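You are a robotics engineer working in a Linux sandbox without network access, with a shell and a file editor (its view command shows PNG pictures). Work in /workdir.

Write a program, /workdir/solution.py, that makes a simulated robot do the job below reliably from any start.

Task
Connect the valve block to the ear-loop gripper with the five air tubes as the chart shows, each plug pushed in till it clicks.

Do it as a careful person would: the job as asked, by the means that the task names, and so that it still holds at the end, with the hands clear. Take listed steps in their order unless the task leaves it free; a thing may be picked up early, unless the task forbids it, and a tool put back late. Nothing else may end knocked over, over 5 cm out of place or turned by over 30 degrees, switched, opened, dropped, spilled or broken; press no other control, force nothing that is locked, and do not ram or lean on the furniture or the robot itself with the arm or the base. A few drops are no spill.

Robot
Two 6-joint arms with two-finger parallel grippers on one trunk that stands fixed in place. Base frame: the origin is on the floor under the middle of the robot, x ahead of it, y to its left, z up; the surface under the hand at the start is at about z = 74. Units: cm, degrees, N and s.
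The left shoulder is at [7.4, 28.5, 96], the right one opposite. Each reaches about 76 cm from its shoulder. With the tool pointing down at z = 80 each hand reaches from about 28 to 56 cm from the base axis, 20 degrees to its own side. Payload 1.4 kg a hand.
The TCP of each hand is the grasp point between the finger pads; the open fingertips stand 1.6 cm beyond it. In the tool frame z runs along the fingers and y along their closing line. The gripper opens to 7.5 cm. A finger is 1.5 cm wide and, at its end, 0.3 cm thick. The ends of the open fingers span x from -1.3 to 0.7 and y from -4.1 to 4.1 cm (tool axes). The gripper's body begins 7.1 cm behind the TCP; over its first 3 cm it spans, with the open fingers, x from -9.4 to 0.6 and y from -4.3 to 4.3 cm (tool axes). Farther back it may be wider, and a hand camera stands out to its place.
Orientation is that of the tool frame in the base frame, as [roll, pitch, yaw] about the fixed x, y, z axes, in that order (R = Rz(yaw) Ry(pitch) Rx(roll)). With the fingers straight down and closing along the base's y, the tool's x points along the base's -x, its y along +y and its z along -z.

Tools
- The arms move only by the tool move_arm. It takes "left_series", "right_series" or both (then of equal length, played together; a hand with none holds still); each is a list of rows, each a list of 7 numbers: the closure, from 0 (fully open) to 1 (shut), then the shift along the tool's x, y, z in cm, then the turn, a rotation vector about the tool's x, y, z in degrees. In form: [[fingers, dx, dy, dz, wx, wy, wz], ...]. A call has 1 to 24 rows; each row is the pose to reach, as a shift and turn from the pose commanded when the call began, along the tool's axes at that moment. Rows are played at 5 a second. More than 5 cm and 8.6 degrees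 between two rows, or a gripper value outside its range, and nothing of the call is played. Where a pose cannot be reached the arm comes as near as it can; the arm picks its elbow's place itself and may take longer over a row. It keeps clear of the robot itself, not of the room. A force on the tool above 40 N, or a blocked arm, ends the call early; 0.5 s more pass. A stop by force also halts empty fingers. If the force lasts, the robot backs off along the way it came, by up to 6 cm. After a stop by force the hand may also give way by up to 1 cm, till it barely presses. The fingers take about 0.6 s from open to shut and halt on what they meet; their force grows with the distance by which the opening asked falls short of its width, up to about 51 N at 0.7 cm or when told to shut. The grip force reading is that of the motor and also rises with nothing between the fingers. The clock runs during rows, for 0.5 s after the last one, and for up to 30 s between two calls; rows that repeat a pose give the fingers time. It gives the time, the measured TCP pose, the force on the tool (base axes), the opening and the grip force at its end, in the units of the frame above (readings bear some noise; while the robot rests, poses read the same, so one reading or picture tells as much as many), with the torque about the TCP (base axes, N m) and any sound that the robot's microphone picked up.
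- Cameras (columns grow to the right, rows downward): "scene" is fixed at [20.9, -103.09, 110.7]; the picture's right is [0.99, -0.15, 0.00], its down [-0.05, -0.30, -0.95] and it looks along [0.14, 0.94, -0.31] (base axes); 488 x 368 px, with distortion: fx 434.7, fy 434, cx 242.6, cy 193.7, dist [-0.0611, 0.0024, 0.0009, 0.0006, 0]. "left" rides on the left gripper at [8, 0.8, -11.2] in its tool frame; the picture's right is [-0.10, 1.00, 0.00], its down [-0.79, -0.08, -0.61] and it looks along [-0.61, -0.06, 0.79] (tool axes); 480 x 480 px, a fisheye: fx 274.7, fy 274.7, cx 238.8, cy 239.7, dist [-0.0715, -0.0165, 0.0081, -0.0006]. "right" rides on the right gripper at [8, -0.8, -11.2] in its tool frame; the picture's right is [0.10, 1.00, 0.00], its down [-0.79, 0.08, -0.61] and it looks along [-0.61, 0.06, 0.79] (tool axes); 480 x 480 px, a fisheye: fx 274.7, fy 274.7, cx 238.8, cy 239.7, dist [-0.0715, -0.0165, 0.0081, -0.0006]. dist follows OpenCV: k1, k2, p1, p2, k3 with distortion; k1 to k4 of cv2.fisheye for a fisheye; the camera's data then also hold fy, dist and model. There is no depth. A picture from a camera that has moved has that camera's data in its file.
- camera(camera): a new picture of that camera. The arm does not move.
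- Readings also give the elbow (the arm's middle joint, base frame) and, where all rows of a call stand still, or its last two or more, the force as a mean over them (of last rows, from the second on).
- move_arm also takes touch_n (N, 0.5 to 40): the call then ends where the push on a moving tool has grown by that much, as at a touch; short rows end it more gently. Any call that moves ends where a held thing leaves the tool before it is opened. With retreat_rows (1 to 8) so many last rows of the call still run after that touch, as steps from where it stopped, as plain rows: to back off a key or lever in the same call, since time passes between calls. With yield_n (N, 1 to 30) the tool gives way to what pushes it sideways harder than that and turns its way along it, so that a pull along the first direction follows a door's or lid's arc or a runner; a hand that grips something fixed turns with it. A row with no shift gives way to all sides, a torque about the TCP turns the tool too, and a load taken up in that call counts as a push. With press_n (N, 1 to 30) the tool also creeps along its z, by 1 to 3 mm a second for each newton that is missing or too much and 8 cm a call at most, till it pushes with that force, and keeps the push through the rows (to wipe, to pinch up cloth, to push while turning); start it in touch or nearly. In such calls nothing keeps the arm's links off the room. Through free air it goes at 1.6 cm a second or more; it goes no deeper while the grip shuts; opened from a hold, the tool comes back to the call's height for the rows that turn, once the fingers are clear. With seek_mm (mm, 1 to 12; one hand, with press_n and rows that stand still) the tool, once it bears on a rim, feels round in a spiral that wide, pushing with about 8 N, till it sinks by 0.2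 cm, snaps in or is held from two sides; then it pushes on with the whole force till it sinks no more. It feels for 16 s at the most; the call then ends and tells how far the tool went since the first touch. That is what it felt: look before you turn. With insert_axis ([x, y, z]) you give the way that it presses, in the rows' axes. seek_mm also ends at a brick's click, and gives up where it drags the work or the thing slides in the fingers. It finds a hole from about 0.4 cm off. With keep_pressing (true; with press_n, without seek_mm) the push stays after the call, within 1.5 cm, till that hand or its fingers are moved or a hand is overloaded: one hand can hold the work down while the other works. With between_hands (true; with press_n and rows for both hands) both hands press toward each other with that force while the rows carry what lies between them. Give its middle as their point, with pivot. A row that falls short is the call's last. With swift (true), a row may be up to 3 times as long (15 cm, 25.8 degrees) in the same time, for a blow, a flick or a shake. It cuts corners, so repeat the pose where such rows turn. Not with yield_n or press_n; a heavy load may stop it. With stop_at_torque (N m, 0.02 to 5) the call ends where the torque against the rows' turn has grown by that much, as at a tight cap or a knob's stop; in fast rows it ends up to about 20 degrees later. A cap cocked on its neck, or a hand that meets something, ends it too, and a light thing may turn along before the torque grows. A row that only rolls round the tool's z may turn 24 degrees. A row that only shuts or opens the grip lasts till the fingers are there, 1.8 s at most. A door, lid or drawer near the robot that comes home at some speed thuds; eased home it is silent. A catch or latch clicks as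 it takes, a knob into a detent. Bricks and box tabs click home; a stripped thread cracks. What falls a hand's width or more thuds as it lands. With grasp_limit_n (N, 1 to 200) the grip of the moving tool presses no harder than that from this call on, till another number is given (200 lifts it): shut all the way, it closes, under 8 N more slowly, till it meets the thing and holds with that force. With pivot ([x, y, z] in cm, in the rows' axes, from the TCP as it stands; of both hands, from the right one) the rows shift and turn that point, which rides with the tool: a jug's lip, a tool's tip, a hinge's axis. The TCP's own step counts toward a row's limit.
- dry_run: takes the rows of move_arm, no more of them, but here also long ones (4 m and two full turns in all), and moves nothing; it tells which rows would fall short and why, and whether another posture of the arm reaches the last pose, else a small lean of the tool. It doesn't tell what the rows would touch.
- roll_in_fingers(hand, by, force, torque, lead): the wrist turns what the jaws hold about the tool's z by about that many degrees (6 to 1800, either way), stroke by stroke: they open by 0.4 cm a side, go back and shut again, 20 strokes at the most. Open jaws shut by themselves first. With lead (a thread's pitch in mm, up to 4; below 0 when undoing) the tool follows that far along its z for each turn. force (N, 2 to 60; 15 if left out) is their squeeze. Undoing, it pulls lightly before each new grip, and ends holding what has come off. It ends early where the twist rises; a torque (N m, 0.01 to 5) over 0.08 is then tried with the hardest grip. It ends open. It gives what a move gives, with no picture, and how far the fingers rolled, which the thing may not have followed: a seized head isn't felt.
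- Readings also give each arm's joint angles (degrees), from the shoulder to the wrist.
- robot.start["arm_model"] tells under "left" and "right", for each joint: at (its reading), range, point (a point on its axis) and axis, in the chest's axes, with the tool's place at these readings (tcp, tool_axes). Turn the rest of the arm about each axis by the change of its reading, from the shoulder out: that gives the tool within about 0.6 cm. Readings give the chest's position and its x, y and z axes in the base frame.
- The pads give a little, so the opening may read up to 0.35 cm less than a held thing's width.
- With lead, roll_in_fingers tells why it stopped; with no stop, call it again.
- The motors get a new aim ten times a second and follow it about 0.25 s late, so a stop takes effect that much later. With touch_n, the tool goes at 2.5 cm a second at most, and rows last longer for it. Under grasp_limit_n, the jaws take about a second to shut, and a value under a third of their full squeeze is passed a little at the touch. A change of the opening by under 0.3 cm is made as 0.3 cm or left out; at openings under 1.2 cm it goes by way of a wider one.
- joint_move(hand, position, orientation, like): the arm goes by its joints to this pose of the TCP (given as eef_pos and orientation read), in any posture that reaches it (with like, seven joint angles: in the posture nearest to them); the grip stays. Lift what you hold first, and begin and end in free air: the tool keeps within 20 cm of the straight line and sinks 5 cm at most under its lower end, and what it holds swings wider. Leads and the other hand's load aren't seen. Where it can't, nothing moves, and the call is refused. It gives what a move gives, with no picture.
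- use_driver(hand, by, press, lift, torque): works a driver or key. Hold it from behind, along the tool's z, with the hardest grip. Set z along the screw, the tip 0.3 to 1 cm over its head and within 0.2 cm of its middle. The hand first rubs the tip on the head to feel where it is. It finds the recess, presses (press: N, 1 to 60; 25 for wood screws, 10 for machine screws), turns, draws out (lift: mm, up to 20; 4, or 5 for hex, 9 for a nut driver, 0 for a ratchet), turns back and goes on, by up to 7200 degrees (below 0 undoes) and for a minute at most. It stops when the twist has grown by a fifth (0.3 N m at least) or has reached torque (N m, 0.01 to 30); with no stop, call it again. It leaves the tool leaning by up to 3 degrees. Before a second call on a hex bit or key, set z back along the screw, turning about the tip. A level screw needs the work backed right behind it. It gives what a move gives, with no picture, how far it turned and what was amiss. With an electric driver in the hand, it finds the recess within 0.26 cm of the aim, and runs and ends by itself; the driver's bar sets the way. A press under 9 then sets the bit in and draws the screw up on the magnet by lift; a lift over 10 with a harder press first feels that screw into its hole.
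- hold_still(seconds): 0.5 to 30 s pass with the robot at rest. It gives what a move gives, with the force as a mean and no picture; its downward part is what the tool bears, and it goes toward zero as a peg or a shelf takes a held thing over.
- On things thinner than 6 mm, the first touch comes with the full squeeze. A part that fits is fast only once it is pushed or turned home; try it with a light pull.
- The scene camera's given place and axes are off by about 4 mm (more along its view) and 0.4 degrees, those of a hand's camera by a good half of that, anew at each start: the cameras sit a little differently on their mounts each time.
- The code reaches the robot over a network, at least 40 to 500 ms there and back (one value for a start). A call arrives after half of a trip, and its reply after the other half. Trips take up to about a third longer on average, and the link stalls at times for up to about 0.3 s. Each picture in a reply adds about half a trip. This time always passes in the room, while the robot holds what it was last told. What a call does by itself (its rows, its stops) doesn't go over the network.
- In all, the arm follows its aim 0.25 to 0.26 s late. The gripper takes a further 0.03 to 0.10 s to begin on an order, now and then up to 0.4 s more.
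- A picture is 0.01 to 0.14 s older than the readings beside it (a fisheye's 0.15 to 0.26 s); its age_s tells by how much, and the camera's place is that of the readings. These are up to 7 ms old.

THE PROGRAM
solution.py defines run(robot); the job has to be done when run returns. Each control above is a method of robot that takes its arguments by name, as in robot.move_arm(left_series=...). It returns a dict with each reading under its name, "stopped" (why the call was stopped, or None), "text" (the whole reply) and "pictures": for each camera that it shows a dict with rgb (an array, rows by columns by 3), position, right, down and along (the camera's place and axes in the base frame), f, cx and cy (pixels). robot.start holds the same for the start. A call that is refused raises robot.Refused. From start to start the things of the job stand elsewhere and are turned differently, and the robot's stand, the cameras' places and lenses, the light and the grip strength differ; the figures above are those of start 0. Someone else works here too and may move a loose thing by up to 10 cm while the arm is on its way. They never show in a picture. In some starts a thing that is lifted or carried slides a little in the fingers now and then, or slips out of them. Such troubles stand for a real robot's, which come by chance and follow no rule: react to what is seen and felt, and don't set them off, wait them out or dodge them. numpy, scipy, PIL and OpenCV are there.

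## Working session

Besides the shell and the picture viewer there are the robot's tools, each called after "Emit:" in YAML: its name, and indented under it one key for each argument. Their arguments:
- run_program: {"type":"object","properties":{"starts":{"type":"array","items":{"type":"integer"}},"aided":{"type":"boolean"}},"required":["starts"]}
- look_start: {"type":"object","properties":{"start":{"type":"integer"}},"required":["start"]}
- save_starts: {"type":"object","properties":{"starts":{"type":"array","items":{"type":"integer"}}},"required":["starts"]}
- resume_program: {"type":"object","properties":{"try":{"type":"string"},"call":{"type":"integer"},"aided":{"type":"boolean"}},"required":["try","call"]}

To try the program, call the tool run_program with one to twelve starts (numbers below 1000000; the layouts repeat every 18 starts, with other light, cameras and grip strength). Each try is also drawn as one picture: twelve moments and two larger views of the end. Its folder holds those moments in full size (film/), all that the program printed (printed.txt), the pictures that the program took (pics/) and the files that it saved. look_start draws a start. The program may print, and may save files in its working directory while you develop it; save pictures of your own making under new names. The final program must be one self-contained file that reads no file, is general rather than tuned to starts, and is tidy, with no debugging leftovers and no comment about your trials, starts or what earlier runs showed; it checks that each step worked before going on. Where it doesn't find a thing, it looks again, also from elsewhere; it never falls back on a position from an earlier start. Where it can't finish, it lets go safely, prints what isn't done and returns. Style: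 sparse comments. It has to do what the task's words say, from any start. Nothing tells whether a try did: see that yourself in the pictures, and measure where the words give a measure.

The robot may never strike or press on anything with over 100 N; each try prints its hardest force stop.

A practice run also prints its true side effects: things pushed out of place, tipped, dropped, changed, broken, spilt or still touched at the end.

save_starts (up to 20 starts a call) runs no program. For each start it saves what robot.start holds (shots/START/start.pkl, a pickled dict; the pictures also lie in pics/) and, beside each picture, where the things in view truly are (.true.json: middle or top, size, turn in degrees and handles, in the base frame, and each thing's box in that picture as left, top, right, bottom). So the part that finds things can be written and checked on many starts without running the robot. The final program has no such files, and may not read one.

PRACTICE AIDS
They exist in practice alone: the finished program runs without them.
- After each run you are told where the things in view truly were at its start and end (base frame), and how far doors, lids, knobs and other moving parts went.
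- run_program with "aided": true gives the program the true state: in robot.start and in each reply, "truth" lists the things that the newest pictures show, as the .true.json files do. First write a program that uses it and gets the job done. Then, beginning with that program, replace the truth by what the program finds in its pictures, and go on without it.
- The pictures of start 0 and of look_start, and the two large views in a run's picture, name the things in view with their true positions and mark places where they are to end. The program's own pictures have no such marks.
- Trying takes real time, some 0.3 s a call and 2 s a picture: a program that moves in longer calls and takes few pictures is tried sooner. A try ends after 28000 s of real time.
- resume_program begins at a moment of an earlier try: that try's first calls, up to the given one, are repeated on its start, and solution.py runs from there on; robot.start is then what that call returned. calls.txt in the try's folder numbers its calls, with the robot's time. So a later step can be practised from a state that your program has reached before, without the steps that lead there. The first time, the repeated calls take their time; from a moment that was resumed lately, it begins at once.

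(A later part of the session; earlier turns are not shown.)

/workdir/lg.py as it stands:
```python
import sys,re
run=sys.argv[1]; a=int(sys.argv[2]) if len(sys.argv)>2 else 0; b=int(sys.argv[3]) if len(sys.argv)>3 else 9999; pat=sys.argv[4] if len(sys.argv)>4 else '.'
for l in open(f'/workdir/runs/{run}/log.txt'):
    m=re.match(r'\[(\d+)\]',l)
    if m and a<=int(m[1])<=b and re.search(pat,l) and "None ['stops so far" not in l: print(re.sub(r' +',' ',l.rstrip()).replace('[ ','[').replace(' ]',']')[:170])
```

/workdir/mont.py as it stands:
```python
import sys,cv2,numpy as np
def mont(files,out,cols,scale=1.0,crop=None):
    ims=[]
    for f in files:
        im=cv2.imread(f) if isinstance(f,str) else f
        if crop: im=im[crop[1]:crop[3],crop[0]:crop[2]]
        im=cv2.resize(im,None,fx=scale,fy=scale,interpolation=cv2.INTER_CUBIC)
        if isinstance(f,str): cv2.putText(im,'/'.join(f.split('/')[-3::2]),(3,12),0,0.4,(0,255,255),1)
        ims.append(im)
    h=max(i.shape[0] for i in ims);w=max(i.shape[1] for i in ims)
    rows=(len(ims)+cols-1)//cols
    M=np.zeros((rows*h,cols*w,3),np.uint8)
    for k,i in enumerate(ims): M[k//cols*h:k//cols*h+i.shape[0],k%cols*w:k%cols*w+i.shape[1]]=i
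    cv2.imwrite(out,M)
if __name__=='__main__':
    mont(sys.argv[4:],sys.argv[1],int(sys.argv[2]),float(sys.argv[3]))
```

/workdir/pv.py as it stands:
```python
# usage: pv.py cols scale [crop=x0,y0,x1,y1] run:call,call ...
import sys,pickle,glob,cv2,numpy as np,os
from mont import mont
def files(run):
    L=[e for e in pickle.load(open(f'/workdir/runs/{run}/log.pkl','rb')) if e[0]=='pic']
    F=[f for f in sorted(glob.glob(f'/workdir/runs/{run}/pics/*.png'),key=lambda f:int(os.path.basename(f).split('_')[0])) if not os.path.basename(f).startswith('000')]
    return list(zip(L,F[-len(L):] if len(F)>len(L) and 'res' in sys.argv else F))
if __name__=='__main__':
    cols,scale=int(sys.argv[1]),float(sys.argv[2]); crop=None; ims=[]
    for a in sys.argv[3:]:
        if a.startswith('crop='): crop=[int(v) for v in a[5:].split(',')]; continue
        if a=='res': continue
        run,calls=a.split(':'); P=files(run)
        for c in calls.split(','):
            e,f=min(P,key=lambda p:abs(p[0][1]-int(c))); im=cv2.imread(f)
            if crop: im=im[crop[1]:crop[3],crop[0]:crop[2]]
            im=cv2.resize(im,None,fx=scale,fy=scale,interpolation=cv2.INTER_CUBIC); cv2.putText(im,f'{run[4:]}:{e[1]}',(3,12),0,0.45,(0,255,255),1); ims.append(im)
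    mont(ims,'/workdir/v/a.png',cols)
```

View /workdir/v/a.png

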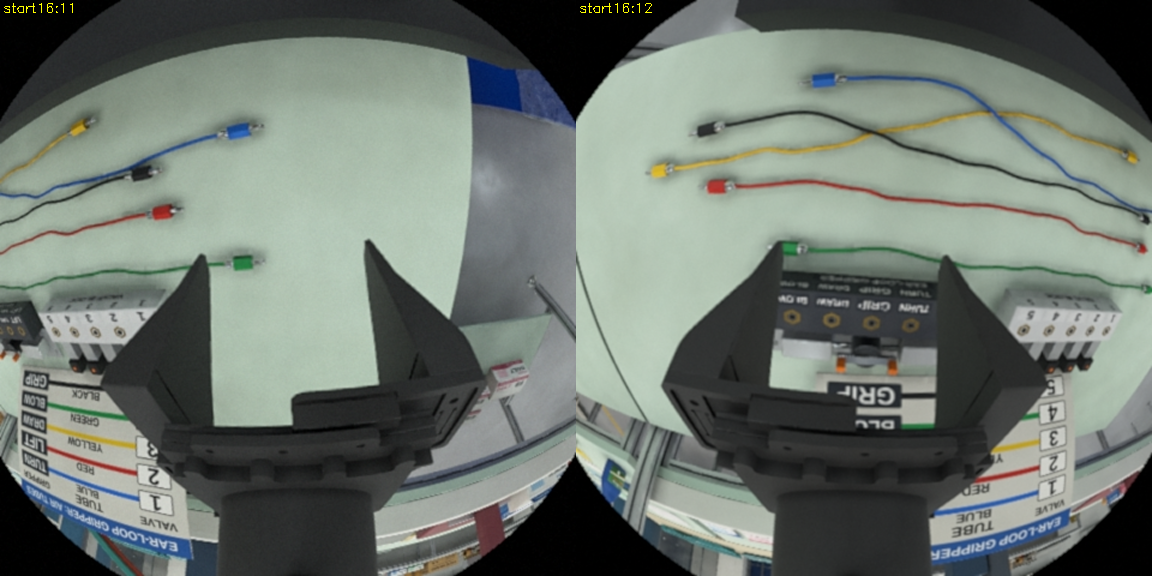

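```bash
cd /workdir && python3 lg.py 018_start11 100 135 | cut -c1-150; python3 lg.py 018_start11 160 262 '==|see|Trying|lay|drag|survey|width' | cut -c1-190
```

```text
[101] glide -0.3 [0. 0.05] 0.93 err [-0.23 0.05] 0.28 true [28.7, 21.8, 74.8] -3.0 90
[102] pinched 3 0.23 [0.03 0.18 -0.35]
[110] survey bla(33 -48 250) blu(34 21 84) blu(25 -36 266) gre(36 -31 286) red(42 -46 272) yel(19 29 90) yel(20 -30 270)
[110] == yellow left at [18.94 28.59] 90.0 t=155.3 real=241
[112] see [([17.94, 28.35], 92, 1.0, [3.03, -0.83])] true [17.8, 28.2, 74.7] 2.0 90
[112] foreign 2.7 black 1
[114] glide 1.5 [0.33 -0.06] 0.88 err [0.44 0.53] -1.19 true [17.8, 28.2, 74.7] 2.0 90
[116] glide -0.5 [0.03 0.01] 0.86 err [-0.01 -0.24] 0.38 true [17.8, 28.2, 74.7] 2.0 90
[117] width 0.0 [-0.33 -0.03 -0.33] (45, 35.0, 24)
[118] Trying again: the grip on the yellow plug reads 0.0 cm
[119] pull 0 [-0.16 0.01 3.18]
[124] survey bla(33 -48 250) blu(34 21 84) blu(25 -36 266) gre(36 -31 284) red(42 -46 270) yel(19 29 90) yel(20 -30 270)
[124] == yellow left at [18.92 28.69] 90.0 t=175.0 real=260
[126] see [([17.93, 28.37], 94, 1.0, [2.9, -0.73])] true [17.8, 28.2, 74.7] 2.0 90
[126] foreign 2.7 black 2
[128] glide 1.5 [0.32 -0.14] 0.88 err [0.51 0.46] -1.21 true [17.8, 28.2, 74.7] 2.0 90
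[130] glide -0.5 [0.03 0.06] 0.85 err [-0.06 -0.24] 0.34 true [17.8, 28.2, 74.7] 2.0 90
[131] width 0.0 [-0.65 0. -0.19] (45, 35.0, 24)
[132] Trying again: the grip on the yellow plug reads 0.0 cm
[133] pull 0 [-0.06 -0.03 3.17]
[160] Trying again: the grip on the yellow plug reads 0.0 cm
[166] survey bla(33 -48 252) blu(34 21 84) blu(25 -36 268) gre(36 -32 286) red(42 -46 272) yel(19 29 94) yel(20 -30 270)
[166] == yellow left at [18.53 29.] 94.0 t=234.0 real=316
[168] see [([17.68, 28.89], 92, 0.94, [3.33, -0.27])] true [17.4, 28.6, 74.7] 4.0 90
[168] drag yellow [19.46 -3.79] 92 [9. 0.] right (45, 35.0, 0)
[184] survey bla(33 -48 250) blu(34 21 84) blu(25 -36 268) gre(37 -31 286) red(42 -46 270) yel(18 27 92) yel(22 -25 234)
[184] == yellow left at [18.11 27.5] 92.0 t=259.8 real=356
[186] see [([17.27, 27.42], 92, 1.0, [3.45, 0.25])] true [17.0, 27.1, 74.8] 4.0 90
[186] drag yellow [18.8 20.5] 102 [9. 0.] left (45, 35.0, 0)
[202] survey bla(33 -48 250) blu(35 21 84) blu(25 -36 268) gre(36 -31 284) red(42 -46 272) yel(22 24 148) yel(22 -26 236)
[202] == yellow left at [21.63 24.3] 148.0 t=282.6 real=401
[204] see [([20.73, 24.06], 148, 1.0, [3.09, -0.7])] true [20.5, 23.8, 74.8] -119.0 90
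[204] drag yellow [25.11 22.11] 147 [-2.74 -4.14] left (0, 18, 0)
[219] survey bla(33 -48 250) blu(34 21 84) blu(25 -36 266) gre(36 -31 286) red(42 -46 272) yel(19 21 152) yel(22 -26 236)
[222] survey bla(34 -48 252) blu(35 21 84) blu(25 -36 266) gre(37 -31 286) red(43 -46 270) yel(19 21 152) yel(22 -26 236)
[225] survey bla(34 -48 252) blu(35 21 84) blu(25 -36 268) gre(37 -31 286) red(32 10 76) red(43 -46 270) yel(19 21 150) yel(22 -26 236)
[225] == red left at [32.45 10.48] 76.0 t=309.3 real=442
[227] see [] true [32.4, 9.6, 74.8] -14.0 90
[227] Trying again: the red plug is not where it was
[232] survey bla(33 -48 250) blu(34 21 84) blu(25 -36 268) gre(37 -31 286) red(42 -46 272) yel(19 21 152) yel(22 -26 234)
[235] survey bla(34 -48 252) blu(35 21 84) blu(25 -36 268) gre(37 -31 286) red(43 -46 270) yel(19 21 152) yel(22 -26 234)
[238] survey bla(34 -48 252) blu(35 21 84) blu(25 -36 268) gre(37 -31 286) red(32 10 70) red(43 -46 270) yel(19 21 150) yel(22 -26 234)
[238] == red left at [32.4 10.26] 70.0 t=326.0 real=460
[240] see [] true [32.4, 9.6, 74.8] -14.0 90
[240] Trying again: the red plug is not where it was
[245] survey bla(33 -48 250) blu(34 21 84) blu(25 -36 266) gre(37 -31 286) red(33 10 68) red(42 -46 270) yel(19 21 152) yel(22 -26 236)
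[245] == red left at [32.69 9.96] 68.0 t=337.5 real=469
[247] see [] true [32.4, 9.6, 74.8] -14.0 90
[247] Trying again: the red plug is not where it was
[252] survey bla(33 -48 250) blu(34 21 84) blu(25 -36 268) gre(37 -31 286) red(42 -46 272) yel(19 21 152) yel(22 -26 236)
[255] survey bla(34 -48 252) blu(35 21 84) blu(25 -36 268) gre(37 -31 286) red(43 -46 270) yel(19 21 152) yel(22 -26 236)
[258] survey bla(34 -48 252) blu(35 21 84) blu(25 -36 268) gre(37 -31 286) red(32 10 70) red(43 -46 270) yel(19 21 152) yel(22 -26 236)
[258] == red left at [32.42 10.49] 70.0 t=354.7 real=486
[260] see [] true [32.4, 9.6, 74.8] -14.0 90
[260] Trying again: the red plug is not where it was
```

```bash
cd /workdir && python3 pv.py 3 1.0 018_start11:112,116,204,218,224,227 && echo ok
```

```text
ok
```

View /workdir/v/a.png

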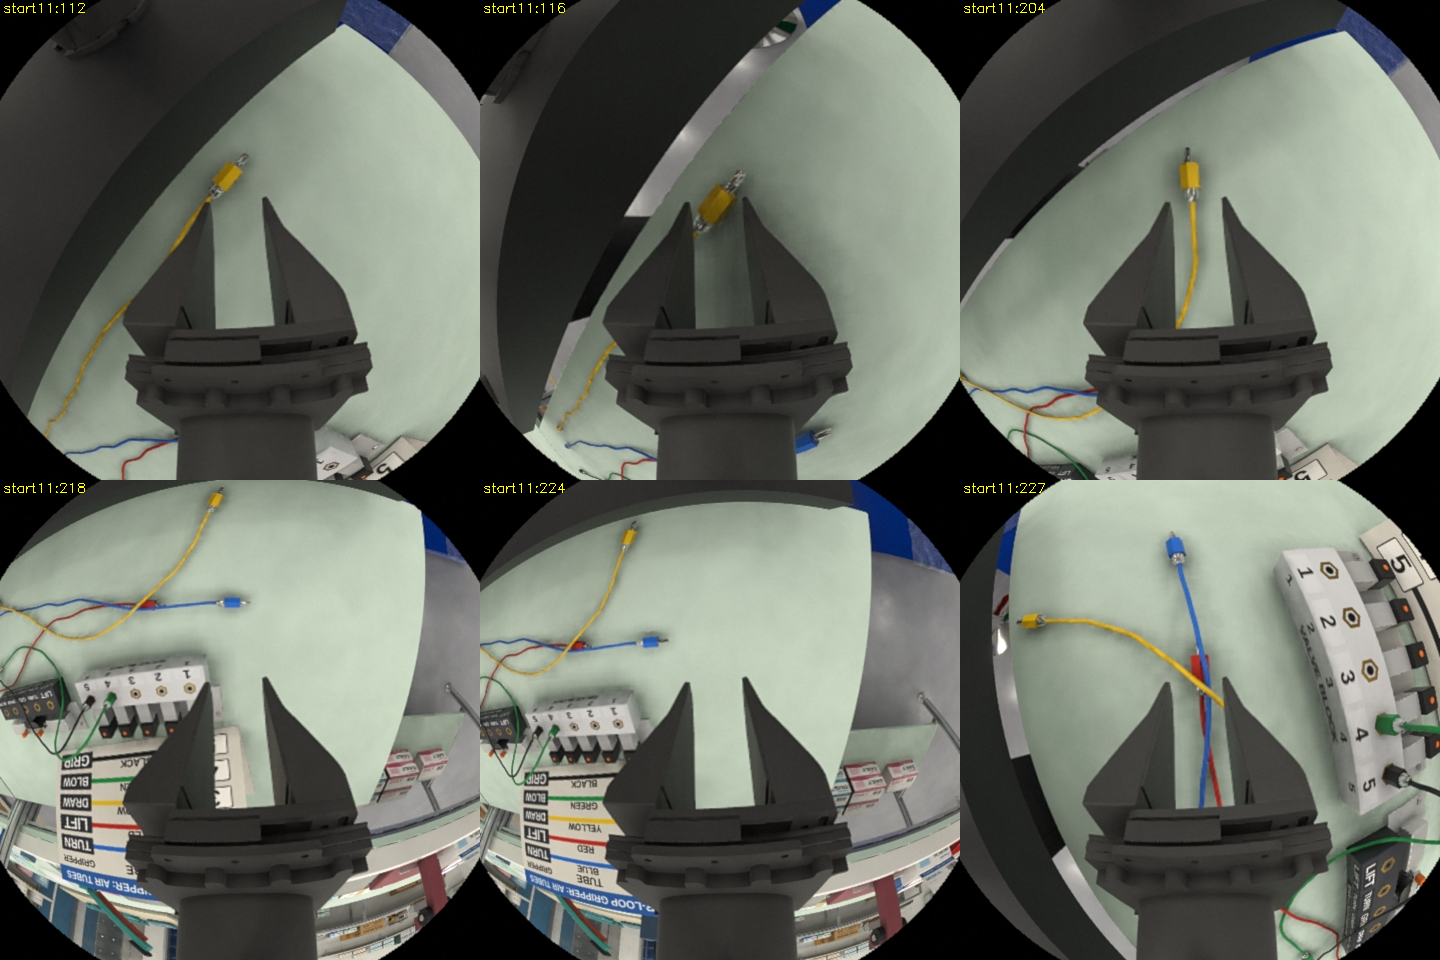

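```bash
cd /workdir && python3 lg.py 018_start9 13 345 '==|Trying|lay|drag|width|pinched|foreign 2.7|miss ' | cut -c1-130
```

```text
[15] == black left at [33.71 6.38] 88.0 t=12.2 real=20
[17] foreign 2.7 red 59
[17] drag red [31.92 0.84] 77 [-4.76 1.11] left (0, 18, 0)
[24] pinched 0 0.13 [0.2 0.08 -0.33]
[32] == black left at [28.45 7.78] 70.0 t=36.2 real=55
[34] foreign 2.7 blue 184
[34] drag black [28.42 1.62] 110 [4.62 1.65] left (0, 18, 0)
[41] pinched 1 0.0 [-0.02 0.26 -0.56]
[42] Trying again: the fingers missed the black tube
[47] == black left at [28.33 7.67] 70.0 t=57.8 real=77
[49] foreign 2.7 blue 168
[49] drag blue [27.66 11.35] 80 [-4.97 0.84] left (15, 18, 0)
[56] pinched 3 0.0 [-0.07 0.23 -0.45]
[57] Trying again: the fingers missed the blue tube
[62] == black left at [28.25 7.81] 72.0 t=79.4 real=96
[64] foreign 2.7 blue 172
[64] drag blue [28.05 15.06] 84 [-5.76 0.61] left (15, 18, 0)
[71] pinched 3 0.0 [0.26 -0.07 -0.23]
[72] Trying again: the fingers missed the blue tube
[77] == black left at [28.44 7.76] 70.0 t=101.3 real=115
[79] foreign 2.7 blue 179
[84] width 1.26 [0.11 0.14 -0.49] (9, 35.0, 0)
[122] == green left at [39.46 19.06] 84.0 t=172.1 real=243
[124] foreign 2.7 blue 0
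[129] width 1.23 [0.13 -0.04 -0.18] (-17, 35.0, 0)
[133] Trying again: the green plug sits badly in the fingers
[133] lay [37.5 25.61 75.86] True
[140] == green left at [38.48 26.72] 98.0 t=204.1 real=301
[142] foreign 2.7 blue 0
[147] width 1.27 [-0.03 0.11 -0.67] (0, 35.0, 0)
[203] == yellow left at [18.78 16.27] 90.0 t=300.6 real=536
[205] drag yellow [20.45 -12.56] 99 [9. 0.] right (45, 18, 0)
[212] pinched 3 0.23 [0.01 0.19 -0.2]
[221] == yellow left at [18.75 13.81] 96.0 t=325.1 real=575
[223] drag yellow [19.99 6.38] 107 [9. 0.] left (60, 18, 0)
[229] Trying again: the fingers do not get round the yellow tube
[234] == yellow left at [18.57 13.91] 96.0 t=341.3 real=591
[236] drag yellow [20.74 3.26] 103 [9. 0.] left (30, 18, 0)
[243] pinched 3 0.0 [-0.03 0.31 -0.45]
[244] Trying again: the fingers missed the yellow tube
[249] == yellow left at [18.61 13.87] 94.0 t=360.5 real=611
[251] drag yellow [21.49 -0.24] 106 [9. 0.] right (15, 18, 0)
[252] miss right [4.24 -3.48 2.28] [8.87 2.2 6.55 -8.55 -3.52 18.99]
[252] Trying again: the right hand fell short by 5.9 cm
[255] miss right [0.3 -0.1 1.24] [0.24 -0.04 1.83 -1.04 0.3 0.07]
[257] == yellow left at [18.63 13.88] 94.0 t=372.2 real=621
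[259] drag yellow [22.89 -3.44] 120 [9. 0.] right (0, 18, 0)
[273] Trying again: the fingers do not get round the yellow tube
[280] miss left [0.14 0.03 -3.88] [-0.47 -1.8 -7.96 8.19 -0.2 0.13]
[280] Trying again: the left hand fell short by 3.9 cm
[281] miss right [-2.08 -2.83 0.19] [13.11 -3.96 3.27 -7.05 7.69 -8.7]
[281] Trying again: the right hand fell short by 3.5 cm
[284] == yellow left at [18.55 13.8] 96.0 t=408.0 real=650
[285] miss left [-0.62 0.31 -0.63] [-0.16 -0.7 -0.25 0.24 0.14 -0.1]
[286] drag yellow [25.13 -5.58] 126 [9. 0.] right (-15, 0, 0)
[287] miss right [2.9 -2.4 2.53] [8.73 1.48 6.6 -7.03 1.34 16.85]
[287] Trying again: the right hand fell short by 4.5 cm
[294] miss left [-0.02 0.02 -3.36] [-0.57 -1.07 -8.23 8.04 -0.01 0.51]
[294] Trying again: the left hand fell short by 3.4 cm
[297] == red left at [33.16 18.21] 82.0 t=423.0 real=662
[299] foreign 2.7 blue 0
[304] width 1.14 [0.02 -0.04 -0.26] (0, 35.0, 0)
[307] miss left [-0.62 0.15 -0.78] [-0.63 -0.22 -0.33 -0.38 0.28 -0.01]
[321] Trying again: a move was stopped: stopped in row 13 (left hand): the held thing left the tool; the commanded pose is now the
[325] miss left [0.23 0.09 0.96] [-0.35 -2.07 2.18 -1.93 -0.72 -0.33]
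[339] == red left at None None t=479.7 real=761
```

```bash
cd /workdir && python3 lg.py 018_start9 34 72 'glide' | cut -c1-100;  python3 lg.py 018_start9 223 243 'glide' | cut -c1-100; python3 lg.py 018_start9 259 273 'glide' | cut -c1-100; python3 pv.py 4 1.45 crop=120,110,360,310 018_start9:23,40,55,70,228,242,262,272 && echo ok
```

```text
[38] glide 1.5 [0. 0.15] 0.87 err [0.33 0.22] -1.3 true [28.6, 8.0, 74.8] -18.0 90
[40] glide -0.3 [0. 0.05] 0.79 err [-0.28 0.] 0.53 true [28.6, 8.0, 74.8] -18.0 90
[53] glide 1.5 [0. 0.3] 0.8 err [0.3 0.26] -1.36 true [28.5, 24.6, 74.7] -6.0 90
[55] glide -0.3 [0. 0.05] 0.8 err [-0.08 0.01] 0.36 true [28.5, 24.6, 74.7] -6.0 90
[68] glide 1.5 [0. 0.25] 0.9 err [0.15 -0.02] -1.26 true [28.5, 24.6, 74.7] -6.0 90
[70] glide -0.3 [0. 0.1] 0.91 err [0.04 0.23] 0.17 true [28.5, 24.6, 74.7] -6.0 90
[227] glide 1.5 [0. 0.15] 0.84 err [-0.12 0.45] -1.33 true [18.0, 13.7, 74.8] 9.0 90
[240] glide 1.5 [0. 0.3] 0.89 err [0.15 0.61] -1.41 true [18.0, 13.7, 74.8] 9.0 90
[242] glide -0.3 [0. 0.15] 0.87 err [-0.21 0.05] 0.33 true [18.0, 13.7, 74.8] 9.0 90
[263] glide 1.5 [0. 0.15] 0.92 err [1.38 0.58] -3.18 true [18.0, 13.7, 74.8] 9.0 90
[265] glide 1.5 [0. 0.] 0.9 err [0.71 -0.16] -2.61 true [18.0, 13.7, 74.8] 9.0 90
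[267] glide 1.5 [0. 0.05] 0.91 err [0.89 -0.07] -2.57 true [18.0, 13.7, 74.8] 9.0 90
[269] glide 1.5 [0. -0.05] 0.91 err [0.88 -0.06] -2.91 true [18.0, 13.7, 74.8] 9.0 90
[271] glide 1.5 [0. 0.05] 0.91 err [0.95 0.14] -2.76 true [18.0, 13.7, 74.8] 9.0 90
[273] glide 1.5 [0. -0.05] 0.9 err [0.92 -0.22] -2.29 true [18.0, 13.7, 74.8] 9.0 90
ok
```

```bash
cd /workdir && wc -l src/*.py && cat src/a_base.py src/b_view.py
```

```text
  136 src/a_base.py
  160 src/b_view.py
  100 src/c_block.py
  268 src/d_arm.py
   43 src/dbg.py
  642 src/e_job.py
 1349 total
"""Connect the valve block to the ear-loop gripper with the five air tubes.

Units are cm, degrees and N. The left hand serves the valve block, the right hand the gripper's block.
"""
import base64
import itertools
from collections import Counter, namedtuple
from contextlib import suppress
from dataclasses import dataclass, replace

import cv2
import numpy as np
from scipy.optimize import least_squares
from scipy.spatial.transform import Rotation

PORTS = {"valve": ["1", "2", "3", "4", "5"], "gripper": ["LIFT", "TURN", "GRIP", "DRAW", "BLOW"]}
CHART = {"blue": ("1", "TURN"), "red": ("2", "LIFT"), "yellow": ("3", "DRAW"),
         "green": ("4", "BLOW"), "black": ("5", "GRIP")}
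COLOURS = ["blue", "red", "yellow", "green", "black"]
CHROMA = np.array([[.14, .28, .57], [.67, .17, .16], [.52, .39, .08], [.18, .52, .30]]) - 1 / 3

UP = np.array([0., 0., 1.])
TABLE = 74.0
LYING = TABLE + 0.7
BLOCK_TOP = TABLE + 4.0
STAND, STAND_FOOT = 17.2, 79.5
PITCH, FRONT = 4.2, 3.423
STEM_TIP, STEM = 2.4, 1.45

# A plug is held with the tool tilted along it, so that the hand clears the table at the pick and at the port.
TILT = 35.0
AXIS = np.array([np.cos(np.radians(TILT)), 0, np.sin(np.radians(TILT))])
HELD = np.array([0.07, 0, 1.46])
NARROW, WIDE = 2.7, 3.7
Grasp = namedtuple("Grasp", "swing tilt lean")


class Trouble(Exception):
    """A step did not work; the job goes on from a new survey."""


class Stop(Trouble):
    """The robot ended a move early."""


def unit(v):
    return np.asarray(v, float) / np.linalg.norm(v)


def turn(vector):
    return Rotation.from_rotvec(vector, degrees=True).as_matrix()


def turn_of(R):
    return Rotation.from_matrix(R).as_rotvec(degrees=True)


def align(a, b):
    v = np.cross(a, b)
    return turn(v / (np.linalg.norm(v) + 1e-12) * np.degrees(np.arctan2(np.linalg.norm(v), a @ b)))


def level(heading):
    h = np.radians(heading)
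    return np.stack([np.cos(h), np.sin(h), 0 * h], -1)


def tool_turn(heading, tilt=0.0, lean=0.0):
    """Fingers down with the camera towards the heading, tips tilted that way and leaned to its left."""
    return turn(UP * heading) @ turn([lean, 0, 0]) @ turn([0, -tilt, 0]) @ np.diag([1., -1., -1.])


def plane(centre, along, across, half_along, half_across, step):
    a, b = (np.arange(-round(h / step), round(h / step) + 1) * step for h in (half_along, half_across))
    return centre + a[:, None, None] * np.asarray(along) + b[None, :, None] * np.asarray(across)


def box_points(low, high):
    return np.array(list(itertools.product(*zip(low, high))), float)


def disc(diameter):
    return cv2.getStructuringElement(cv2.MORPH_ELLIPSE, (diameter, diameter))


@dataclass
class Pose:
    p: np.ndarray
    R: np.ndarray

    def at(self, local):
        return np.asarray(local) @ self.R.T + self.p

    def local(self, point):
        return (np.asarray(point) - self.p) @ self.R

    def moved(self, shift):
        return Pose(self.p + shift, self.R)

    @property
    def yaw(self):
        return np.degrees(np.arctan2(self.R[1, 0], self.R[0, 0]))


@dataclass
class Plug:
    colour: str
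    p: np.ndarray
    heading: float
    score: float
    view: "View"

    def held_at(self, grasp):
        return HELD

    def shift_in(self, view, axes):
        return view.front_shift(self.colour, self.p, *axes)


class Stretch(Plug):
    """A straight piece of tube. It is thin, so the fingertips' lowest corner has to take it."""

    def held_at(self, grasp):
        return np.array([-0.15 - grasp.tilt / 45, 0, 1.45])

    def shift_in(self, view, axes):
        return view.tube_shift(self.colour, self.p, *axes)


def distinct(plugs, rank):
    """These sightings in their order, without the second ones of the same plug."""
    kept = []
    for plug in sorted(plugs, key=rank):
        if all(other.colour != plug.colour or np.linalg.norm(plug.p - other.p) > 4 for other in kept):
            kept.append(plug)
    return kept
class View:
    """A fisheye picture of a hand's camera, with the camera's and the tool's place."""

    def __init__(self, picture, camera, tool=None, hand=None):
        self.rgb = np.asarray(picture["rgb"], np.float32)
        self.f = np.array([picture["f"], picture.get("fy", picture["f"])])
        self.c = np.array([picture["cx"], picture["cy"]])
        self.k = np.array(picture["dist"])
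        self.camera, self.tool, self.hand = camera, tool, hand
        self.grey = self.rgb.mean(2)
        self.brass = self.rgb[..., 0] - self.rgb[..., 2]
        self._tints = None

    def _warp(self, t):
        return 1 + t ** 2 * np.polyval(self.k[::-1], t ** 2)

    def project(self, points):
        X = self.camera.local(points)
        r = np.hypot(X[..., 0], X[..., 1]) + 1e-9
        t = np.minimum(np.arctan2(r, X[..., 2]), 1.6)
        return X[..., :2] * (t * self._warp(t) / r)[..., None] * self.f + self.c

    def rays(self, pixels):
        m = (np.asarray(pixels, float) - self.c) / self.f
        t = r = np.hypot(m[..., 0], m[..., 1]) + 1e-9
        for _ in range(10):
            t = r / self._warp(t)
        return np.concatenate([m * (np.sin(t) / r)[..., None], np.cos(t)[..., None]], -1) @ self.camera.R.T

    def sample(self, image, points):
        uv = self.project(points).astype(np.float32)
        return cv2.remap(image, uv[..., 0], uv[..., 1], cv2.INTER_LINEAR)

    def open_part(self, boxes=()):
        """Pixels that show neither the hand, the lens's rim nor one of these boxes."""
        mask = np.zeros(self.grey.shape, np.uint8)
        cv2.circle(mask, tuple(int(v) for v in self.c), 268, 1, -1)
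        for outline in self.hand:
            cv2.fillPoly(mask, [np.round(outline).astype(np.int32)], 0)
        for pose, low, high in boxes:
            ys = np.linspace(low[1], high[1], 7)
            for y0, y1 in zip(ys, ys[1:]):
                corners = pose.at(box_points([low[0], y0, low[2]], [high[0], y1, high[2]]))
                if self.camera.local(corners)[:, 2].min() > 0:
                    cv2.fillConvexPoly(mask, cv2.convexHull(np.round(self.project(corners)).astype(np.int32)), 0)
        return mask.astype(np.float32)

    def tints(self):
        """How much of each tube colour every pixel has, and last how far it is from the bare table."""
        if self._tints is None:
            bench = plane(np.array([33, self.camera.p[1], TABLE]), [1, 0, 0], [0, 1, 0], 13, 14, 0.5)
            seen = self.sample(self.rgb, bench)[self.sample(self.open_part(), bench) > 0.9]
            seen = seen[seen[:, 1] >= np.percentile(seen[:, 1], 30)] if len(seen) > 30 else self.rgb[:180].reshape(-1, 3)
            n = self.rgb / np.median(seen, 0)
            light = n.mean(2)
            chroma = (n + 0.02) / (3 * light + 0.06)[..., None] - 1 / 3
            size = np.linalg.norm(CHROMA, axis=1)
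            along = chroma @ (CHROMA / size[:, None]).T
            pure = along > 0.9 * np.linalg.norm(chroma, axis=2, keepdims=True)
            tints = np.clip(along / size * 1.25, 0, 1) * pure * (along == along.max(2, keepdims=True))
            tints *= np.clip(n.max(2, keepdims=True) / 0.1 - 1, 0, 1)
            shade = cv2.medianBlur(np.uint8(np.clip(light * 160, 110, 255)), 61) / 160
            black = np.clip((0.75 - light / shade) / 0.35, 0, 1) * np.clip(2 - 4 * tints.max(2), 0, 1)
            odd = np.clip(np.abs(n / shade[..., None] - 1).max(2) * 4, 0, 1)
            self._tints = [np.float32(m) for m in (*tints.transpose(2, 0, 1), black, odd)]
        return self._tints

    def plugs(self, centre, half, boxes, colours=COLOURS):
        """The plugs that lie on the table around this centre, also where another tube lies across them."""
        step = 0.1
        grid = plane(np.array([*centre[:2], LYING]), [1, 0, 0], [0, 1, 0], *half, step)
        shown = self.open_part(boxes)
        tints = self.sample(np.dstack(self.tints()[:-1]) * shown[..., None], grid)
        found = []
        for colour, threshold in itertools.product(colours, (0.5, 0.92)):
            own = np.uint8(tints[..., COLOURS.index(colour)] > threshold)
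            others = np.uint8(np.delete(tints, COLOURS.index(colour), 2).max(2) > 0.5)
            bridged = cv2.morphologyEx(own, cv2.MORPH_CLOSE, disc(9)) & cv2.dilate(others, disc(5))
            count, labels, stats, _ = cv2.connectedComponentsWithStats(cv2.morphologyEx(own | bridged, cv2.MORPH_OPEN, disc(9)))
            found += [self._fit_plug(colour, grid[labels == k].mean(0), shown) for k in range(1, count)
                      if 1.3 < stats[k, 4] * step ** 2 < 8 and stats[k, 2:4].max() * step < 4.4]
        return distinct([plug for plug in found if plug.score > 0.25], lambda plug: -round(plug.score, 1))

    def stretches(self, colour, centre, half, boxes):
        """Places round this centre where the tube runs straight and has room for the fingers."""
        step = 0.15
        grid = plane(np.array([*centre[:2], TABLE + 0.2]), [1, 0, 0], [0, 1, 0], *half, step)
        shown = self.sample(self.open_part(boxes), grid) > 0.9
        own = shown & (self.sample(self.tints()[COLOURS.index(colour)], grid) > 0.45)
        free = shown & ((self.sample(self.tints()[-1], grid) < 0.9) | cv2.dilate(np.uint8(own), disc(7)).astype(bool))
        room = cv2.distanceTransform(cv2.morphologyEx(np.uint8(free), cv2.MORPH_CLOSE, disc(2)), cv2.DIST_L2, 5) * step
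        points, found = grid[own], []
        for p in grid[own & (room > 1.6)]:
            if all(np.linalg.norm(p - other.p) > 1.2 for other in found[-40:]):
                near = points[np.linalg.norm(points - p, axis=1) < 1.8]
                spread, axes = np.linalg.eigh(np.cov(near[:, :2].T, bias=True))
                if spread[0] < 0.22 ** 2 and spread[1] > 0.9 ** 2:
                    found.append(Stretch(colour, near.mean(0), np.degrees(np.arctan2(axes[1, 1], axes[0, 1])), 1, self))
        return found

    def in_the_way(self, plug, heading, opening, boxes):
        """The colour and the nearest point of another tube that fingers opened so wide would meet at this plug."""
        grid = plane(np.array([-0.5, 0, -0.45]), [1, 0, 0], [0, 1, 0], 2.5, opening / 2 + 0.5, 0.1)
        s, t = np.abs(grid[..., 0]), np.abs(grid[..., 1])
        grid = Pose(plug.p, turn(UP * heading)).at(grid)
        zone = (self.sample(self.open_part(boxes), grid) > 0.9) & ((t > 1.0) | ((s > 1.2) & (t > 0.7)))
        hits = {c: grid[zone & (self.sample(tint, grid) > (0.9 if c == "black" else 0.6))]
                for c, tint in zip(COLOURS, self.tints()) if c != plug.colour}
        colour = max(hits, key=lambda c: len(hits[c]))
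        print("   foreign", opening, colour, len(hits[colour]))  #D
        return (colour, min(hits[colour], key=lambda p: np.linalg.norm(p - plug.p))) if len(hits[colour]) > 25 else None

    def front_shift(self, colour, centre, along, across, needed=0.4):
        """How far the front of a plug's body is from where a body at this centre would end, along and across."""
        step = 0.05
        tint = self.sample(self.tints()[COLOURS.index(colour)], plane(centre + along, along, across, 2.0, 1.9, step))
        s, t = np.abs(np.mgrid[-10:11, -20:21] * step - [[[0.5]], [[0]]])
        body, rim = (s > 0.52) & (t < 0.72), np.where(s < 0.48, (t > 0.3) & (t < 0.8), t > 0.87)
        match = cv2.matchTemplate(tint, np.float32(body / body.sum() - rim / rim.sum()), cv2.TM_CCORR)
        best = np.argwhere(match > match.max() - 0.02).mean(0)
        DBG.front = match.max()  #D
        return (best - (np.array(match.shape) - 1) / 2) * step if match.max() > needed else None

    def tube_shift(self, colour, centre, along, across):
        """How far to the side of this centre the tube passes."""
        step = 0.05
        tint = self.tints()[COLOURS.index(colour)] * self.open_part()
        tint = self.sample(tint, plane(centre + 0.5 * along, along, across, 1.2, 1.8, step)).mean(0)
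        match = np.convolve(tint, np.repeat([-0.5, 0, 1, 0, -0.5], [7, 3, 7, 3, 7]) / 7, "same")
        DBG.front = match.max()  #D
        return np.array([0, match.argmax() - len(match) // 2]) * step if match.max() > 0.15 else None

    def _fit_plug(self, colour, centre, shown):
        """The stem points away from the nut and the tube; all round there should be bare table."""
        tint, odd = self.tints()[COLOURS.index(colour)] * shown, self.tints()[-1] * shown
        metal = odd * (1 - 0.6 * np.max(self.tints()[:-1], 0))
        headings = np.arange(0, 360, 2.0)
        along, across = level(headings)[:, None], level(headings + 90)[:, None]

        def mean(image, lengths, widths):
            s, t = np.array(list(itertools.product(lengths, widths))).T
            return self.sample(image, centre + s[:, None] * along + t[:, None] * across).mean(1)

        tube = mean(tint, np.arange(-3.1, -2.2, 0.15), [-0.15, 0, 0.15])
        farther = [mean(tint, np.arange(-5, -3.4, 0.3), [side]) for side in np.arange(-0.6, 0.7, 0.2)]
        tube = np.maximum(tube, 0.6 * np.max(farther, 0))
        nut = mean(metal, np.arange(-1.9, -1.2, 0.15), np.arange(-0.45, 0.5, 0.15))
        stem = mean(metal, np.arange(1.25, 2.1, 0.15), [-0.15, 0, 0.15])
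        body = mean(tint, [-0.85, -0.7, 0.7, 0.85], [-0.6, -0.45, 0.45, 0.6])
        flank = mean(tint, [-0.7, -0.35, 0, 0.35, 0.7], [-0.95, 0.95])
        fit = tube + nut + 0.5 * stem + 1.5 * (body - flank)
        fit = np.convolve(np.r_[fit[-2:], fit, fit[:2]], [1, 2, 3, 2, 1], "valid")
        k = fit.argmax()
        core = mean(tint, [-0.5, 0, 0.5], [-0.3, 0, 0.3])[k]
        spill = max(mean(tint, [-0.8, -0.4, 0, 0.4, 0.8], [side])[k] for side in (-1.55, 1.55))
        spill = max(spill, mean(tint, [1.7, 2.0, 2.3], [-0.5, 0, 0.5])[k], 2 * mean(tint, [2.4], [0]).mean())
        bare = (mean(shown - odd, [2.4], [0]).mean() + 0.01) / (mean(shown, [2.4], [0]).mean() + 0.02)
        parts = np.clip([4 * core - 2.6, 1.4 - 2 * spill, 3 * bare, 2 * nut[k], 0.5 + tube[k]], 0, 1)
        DBG.parts = parts  #D
        return Plug(colour, centre, headings[k], parts.prod(), self)
```

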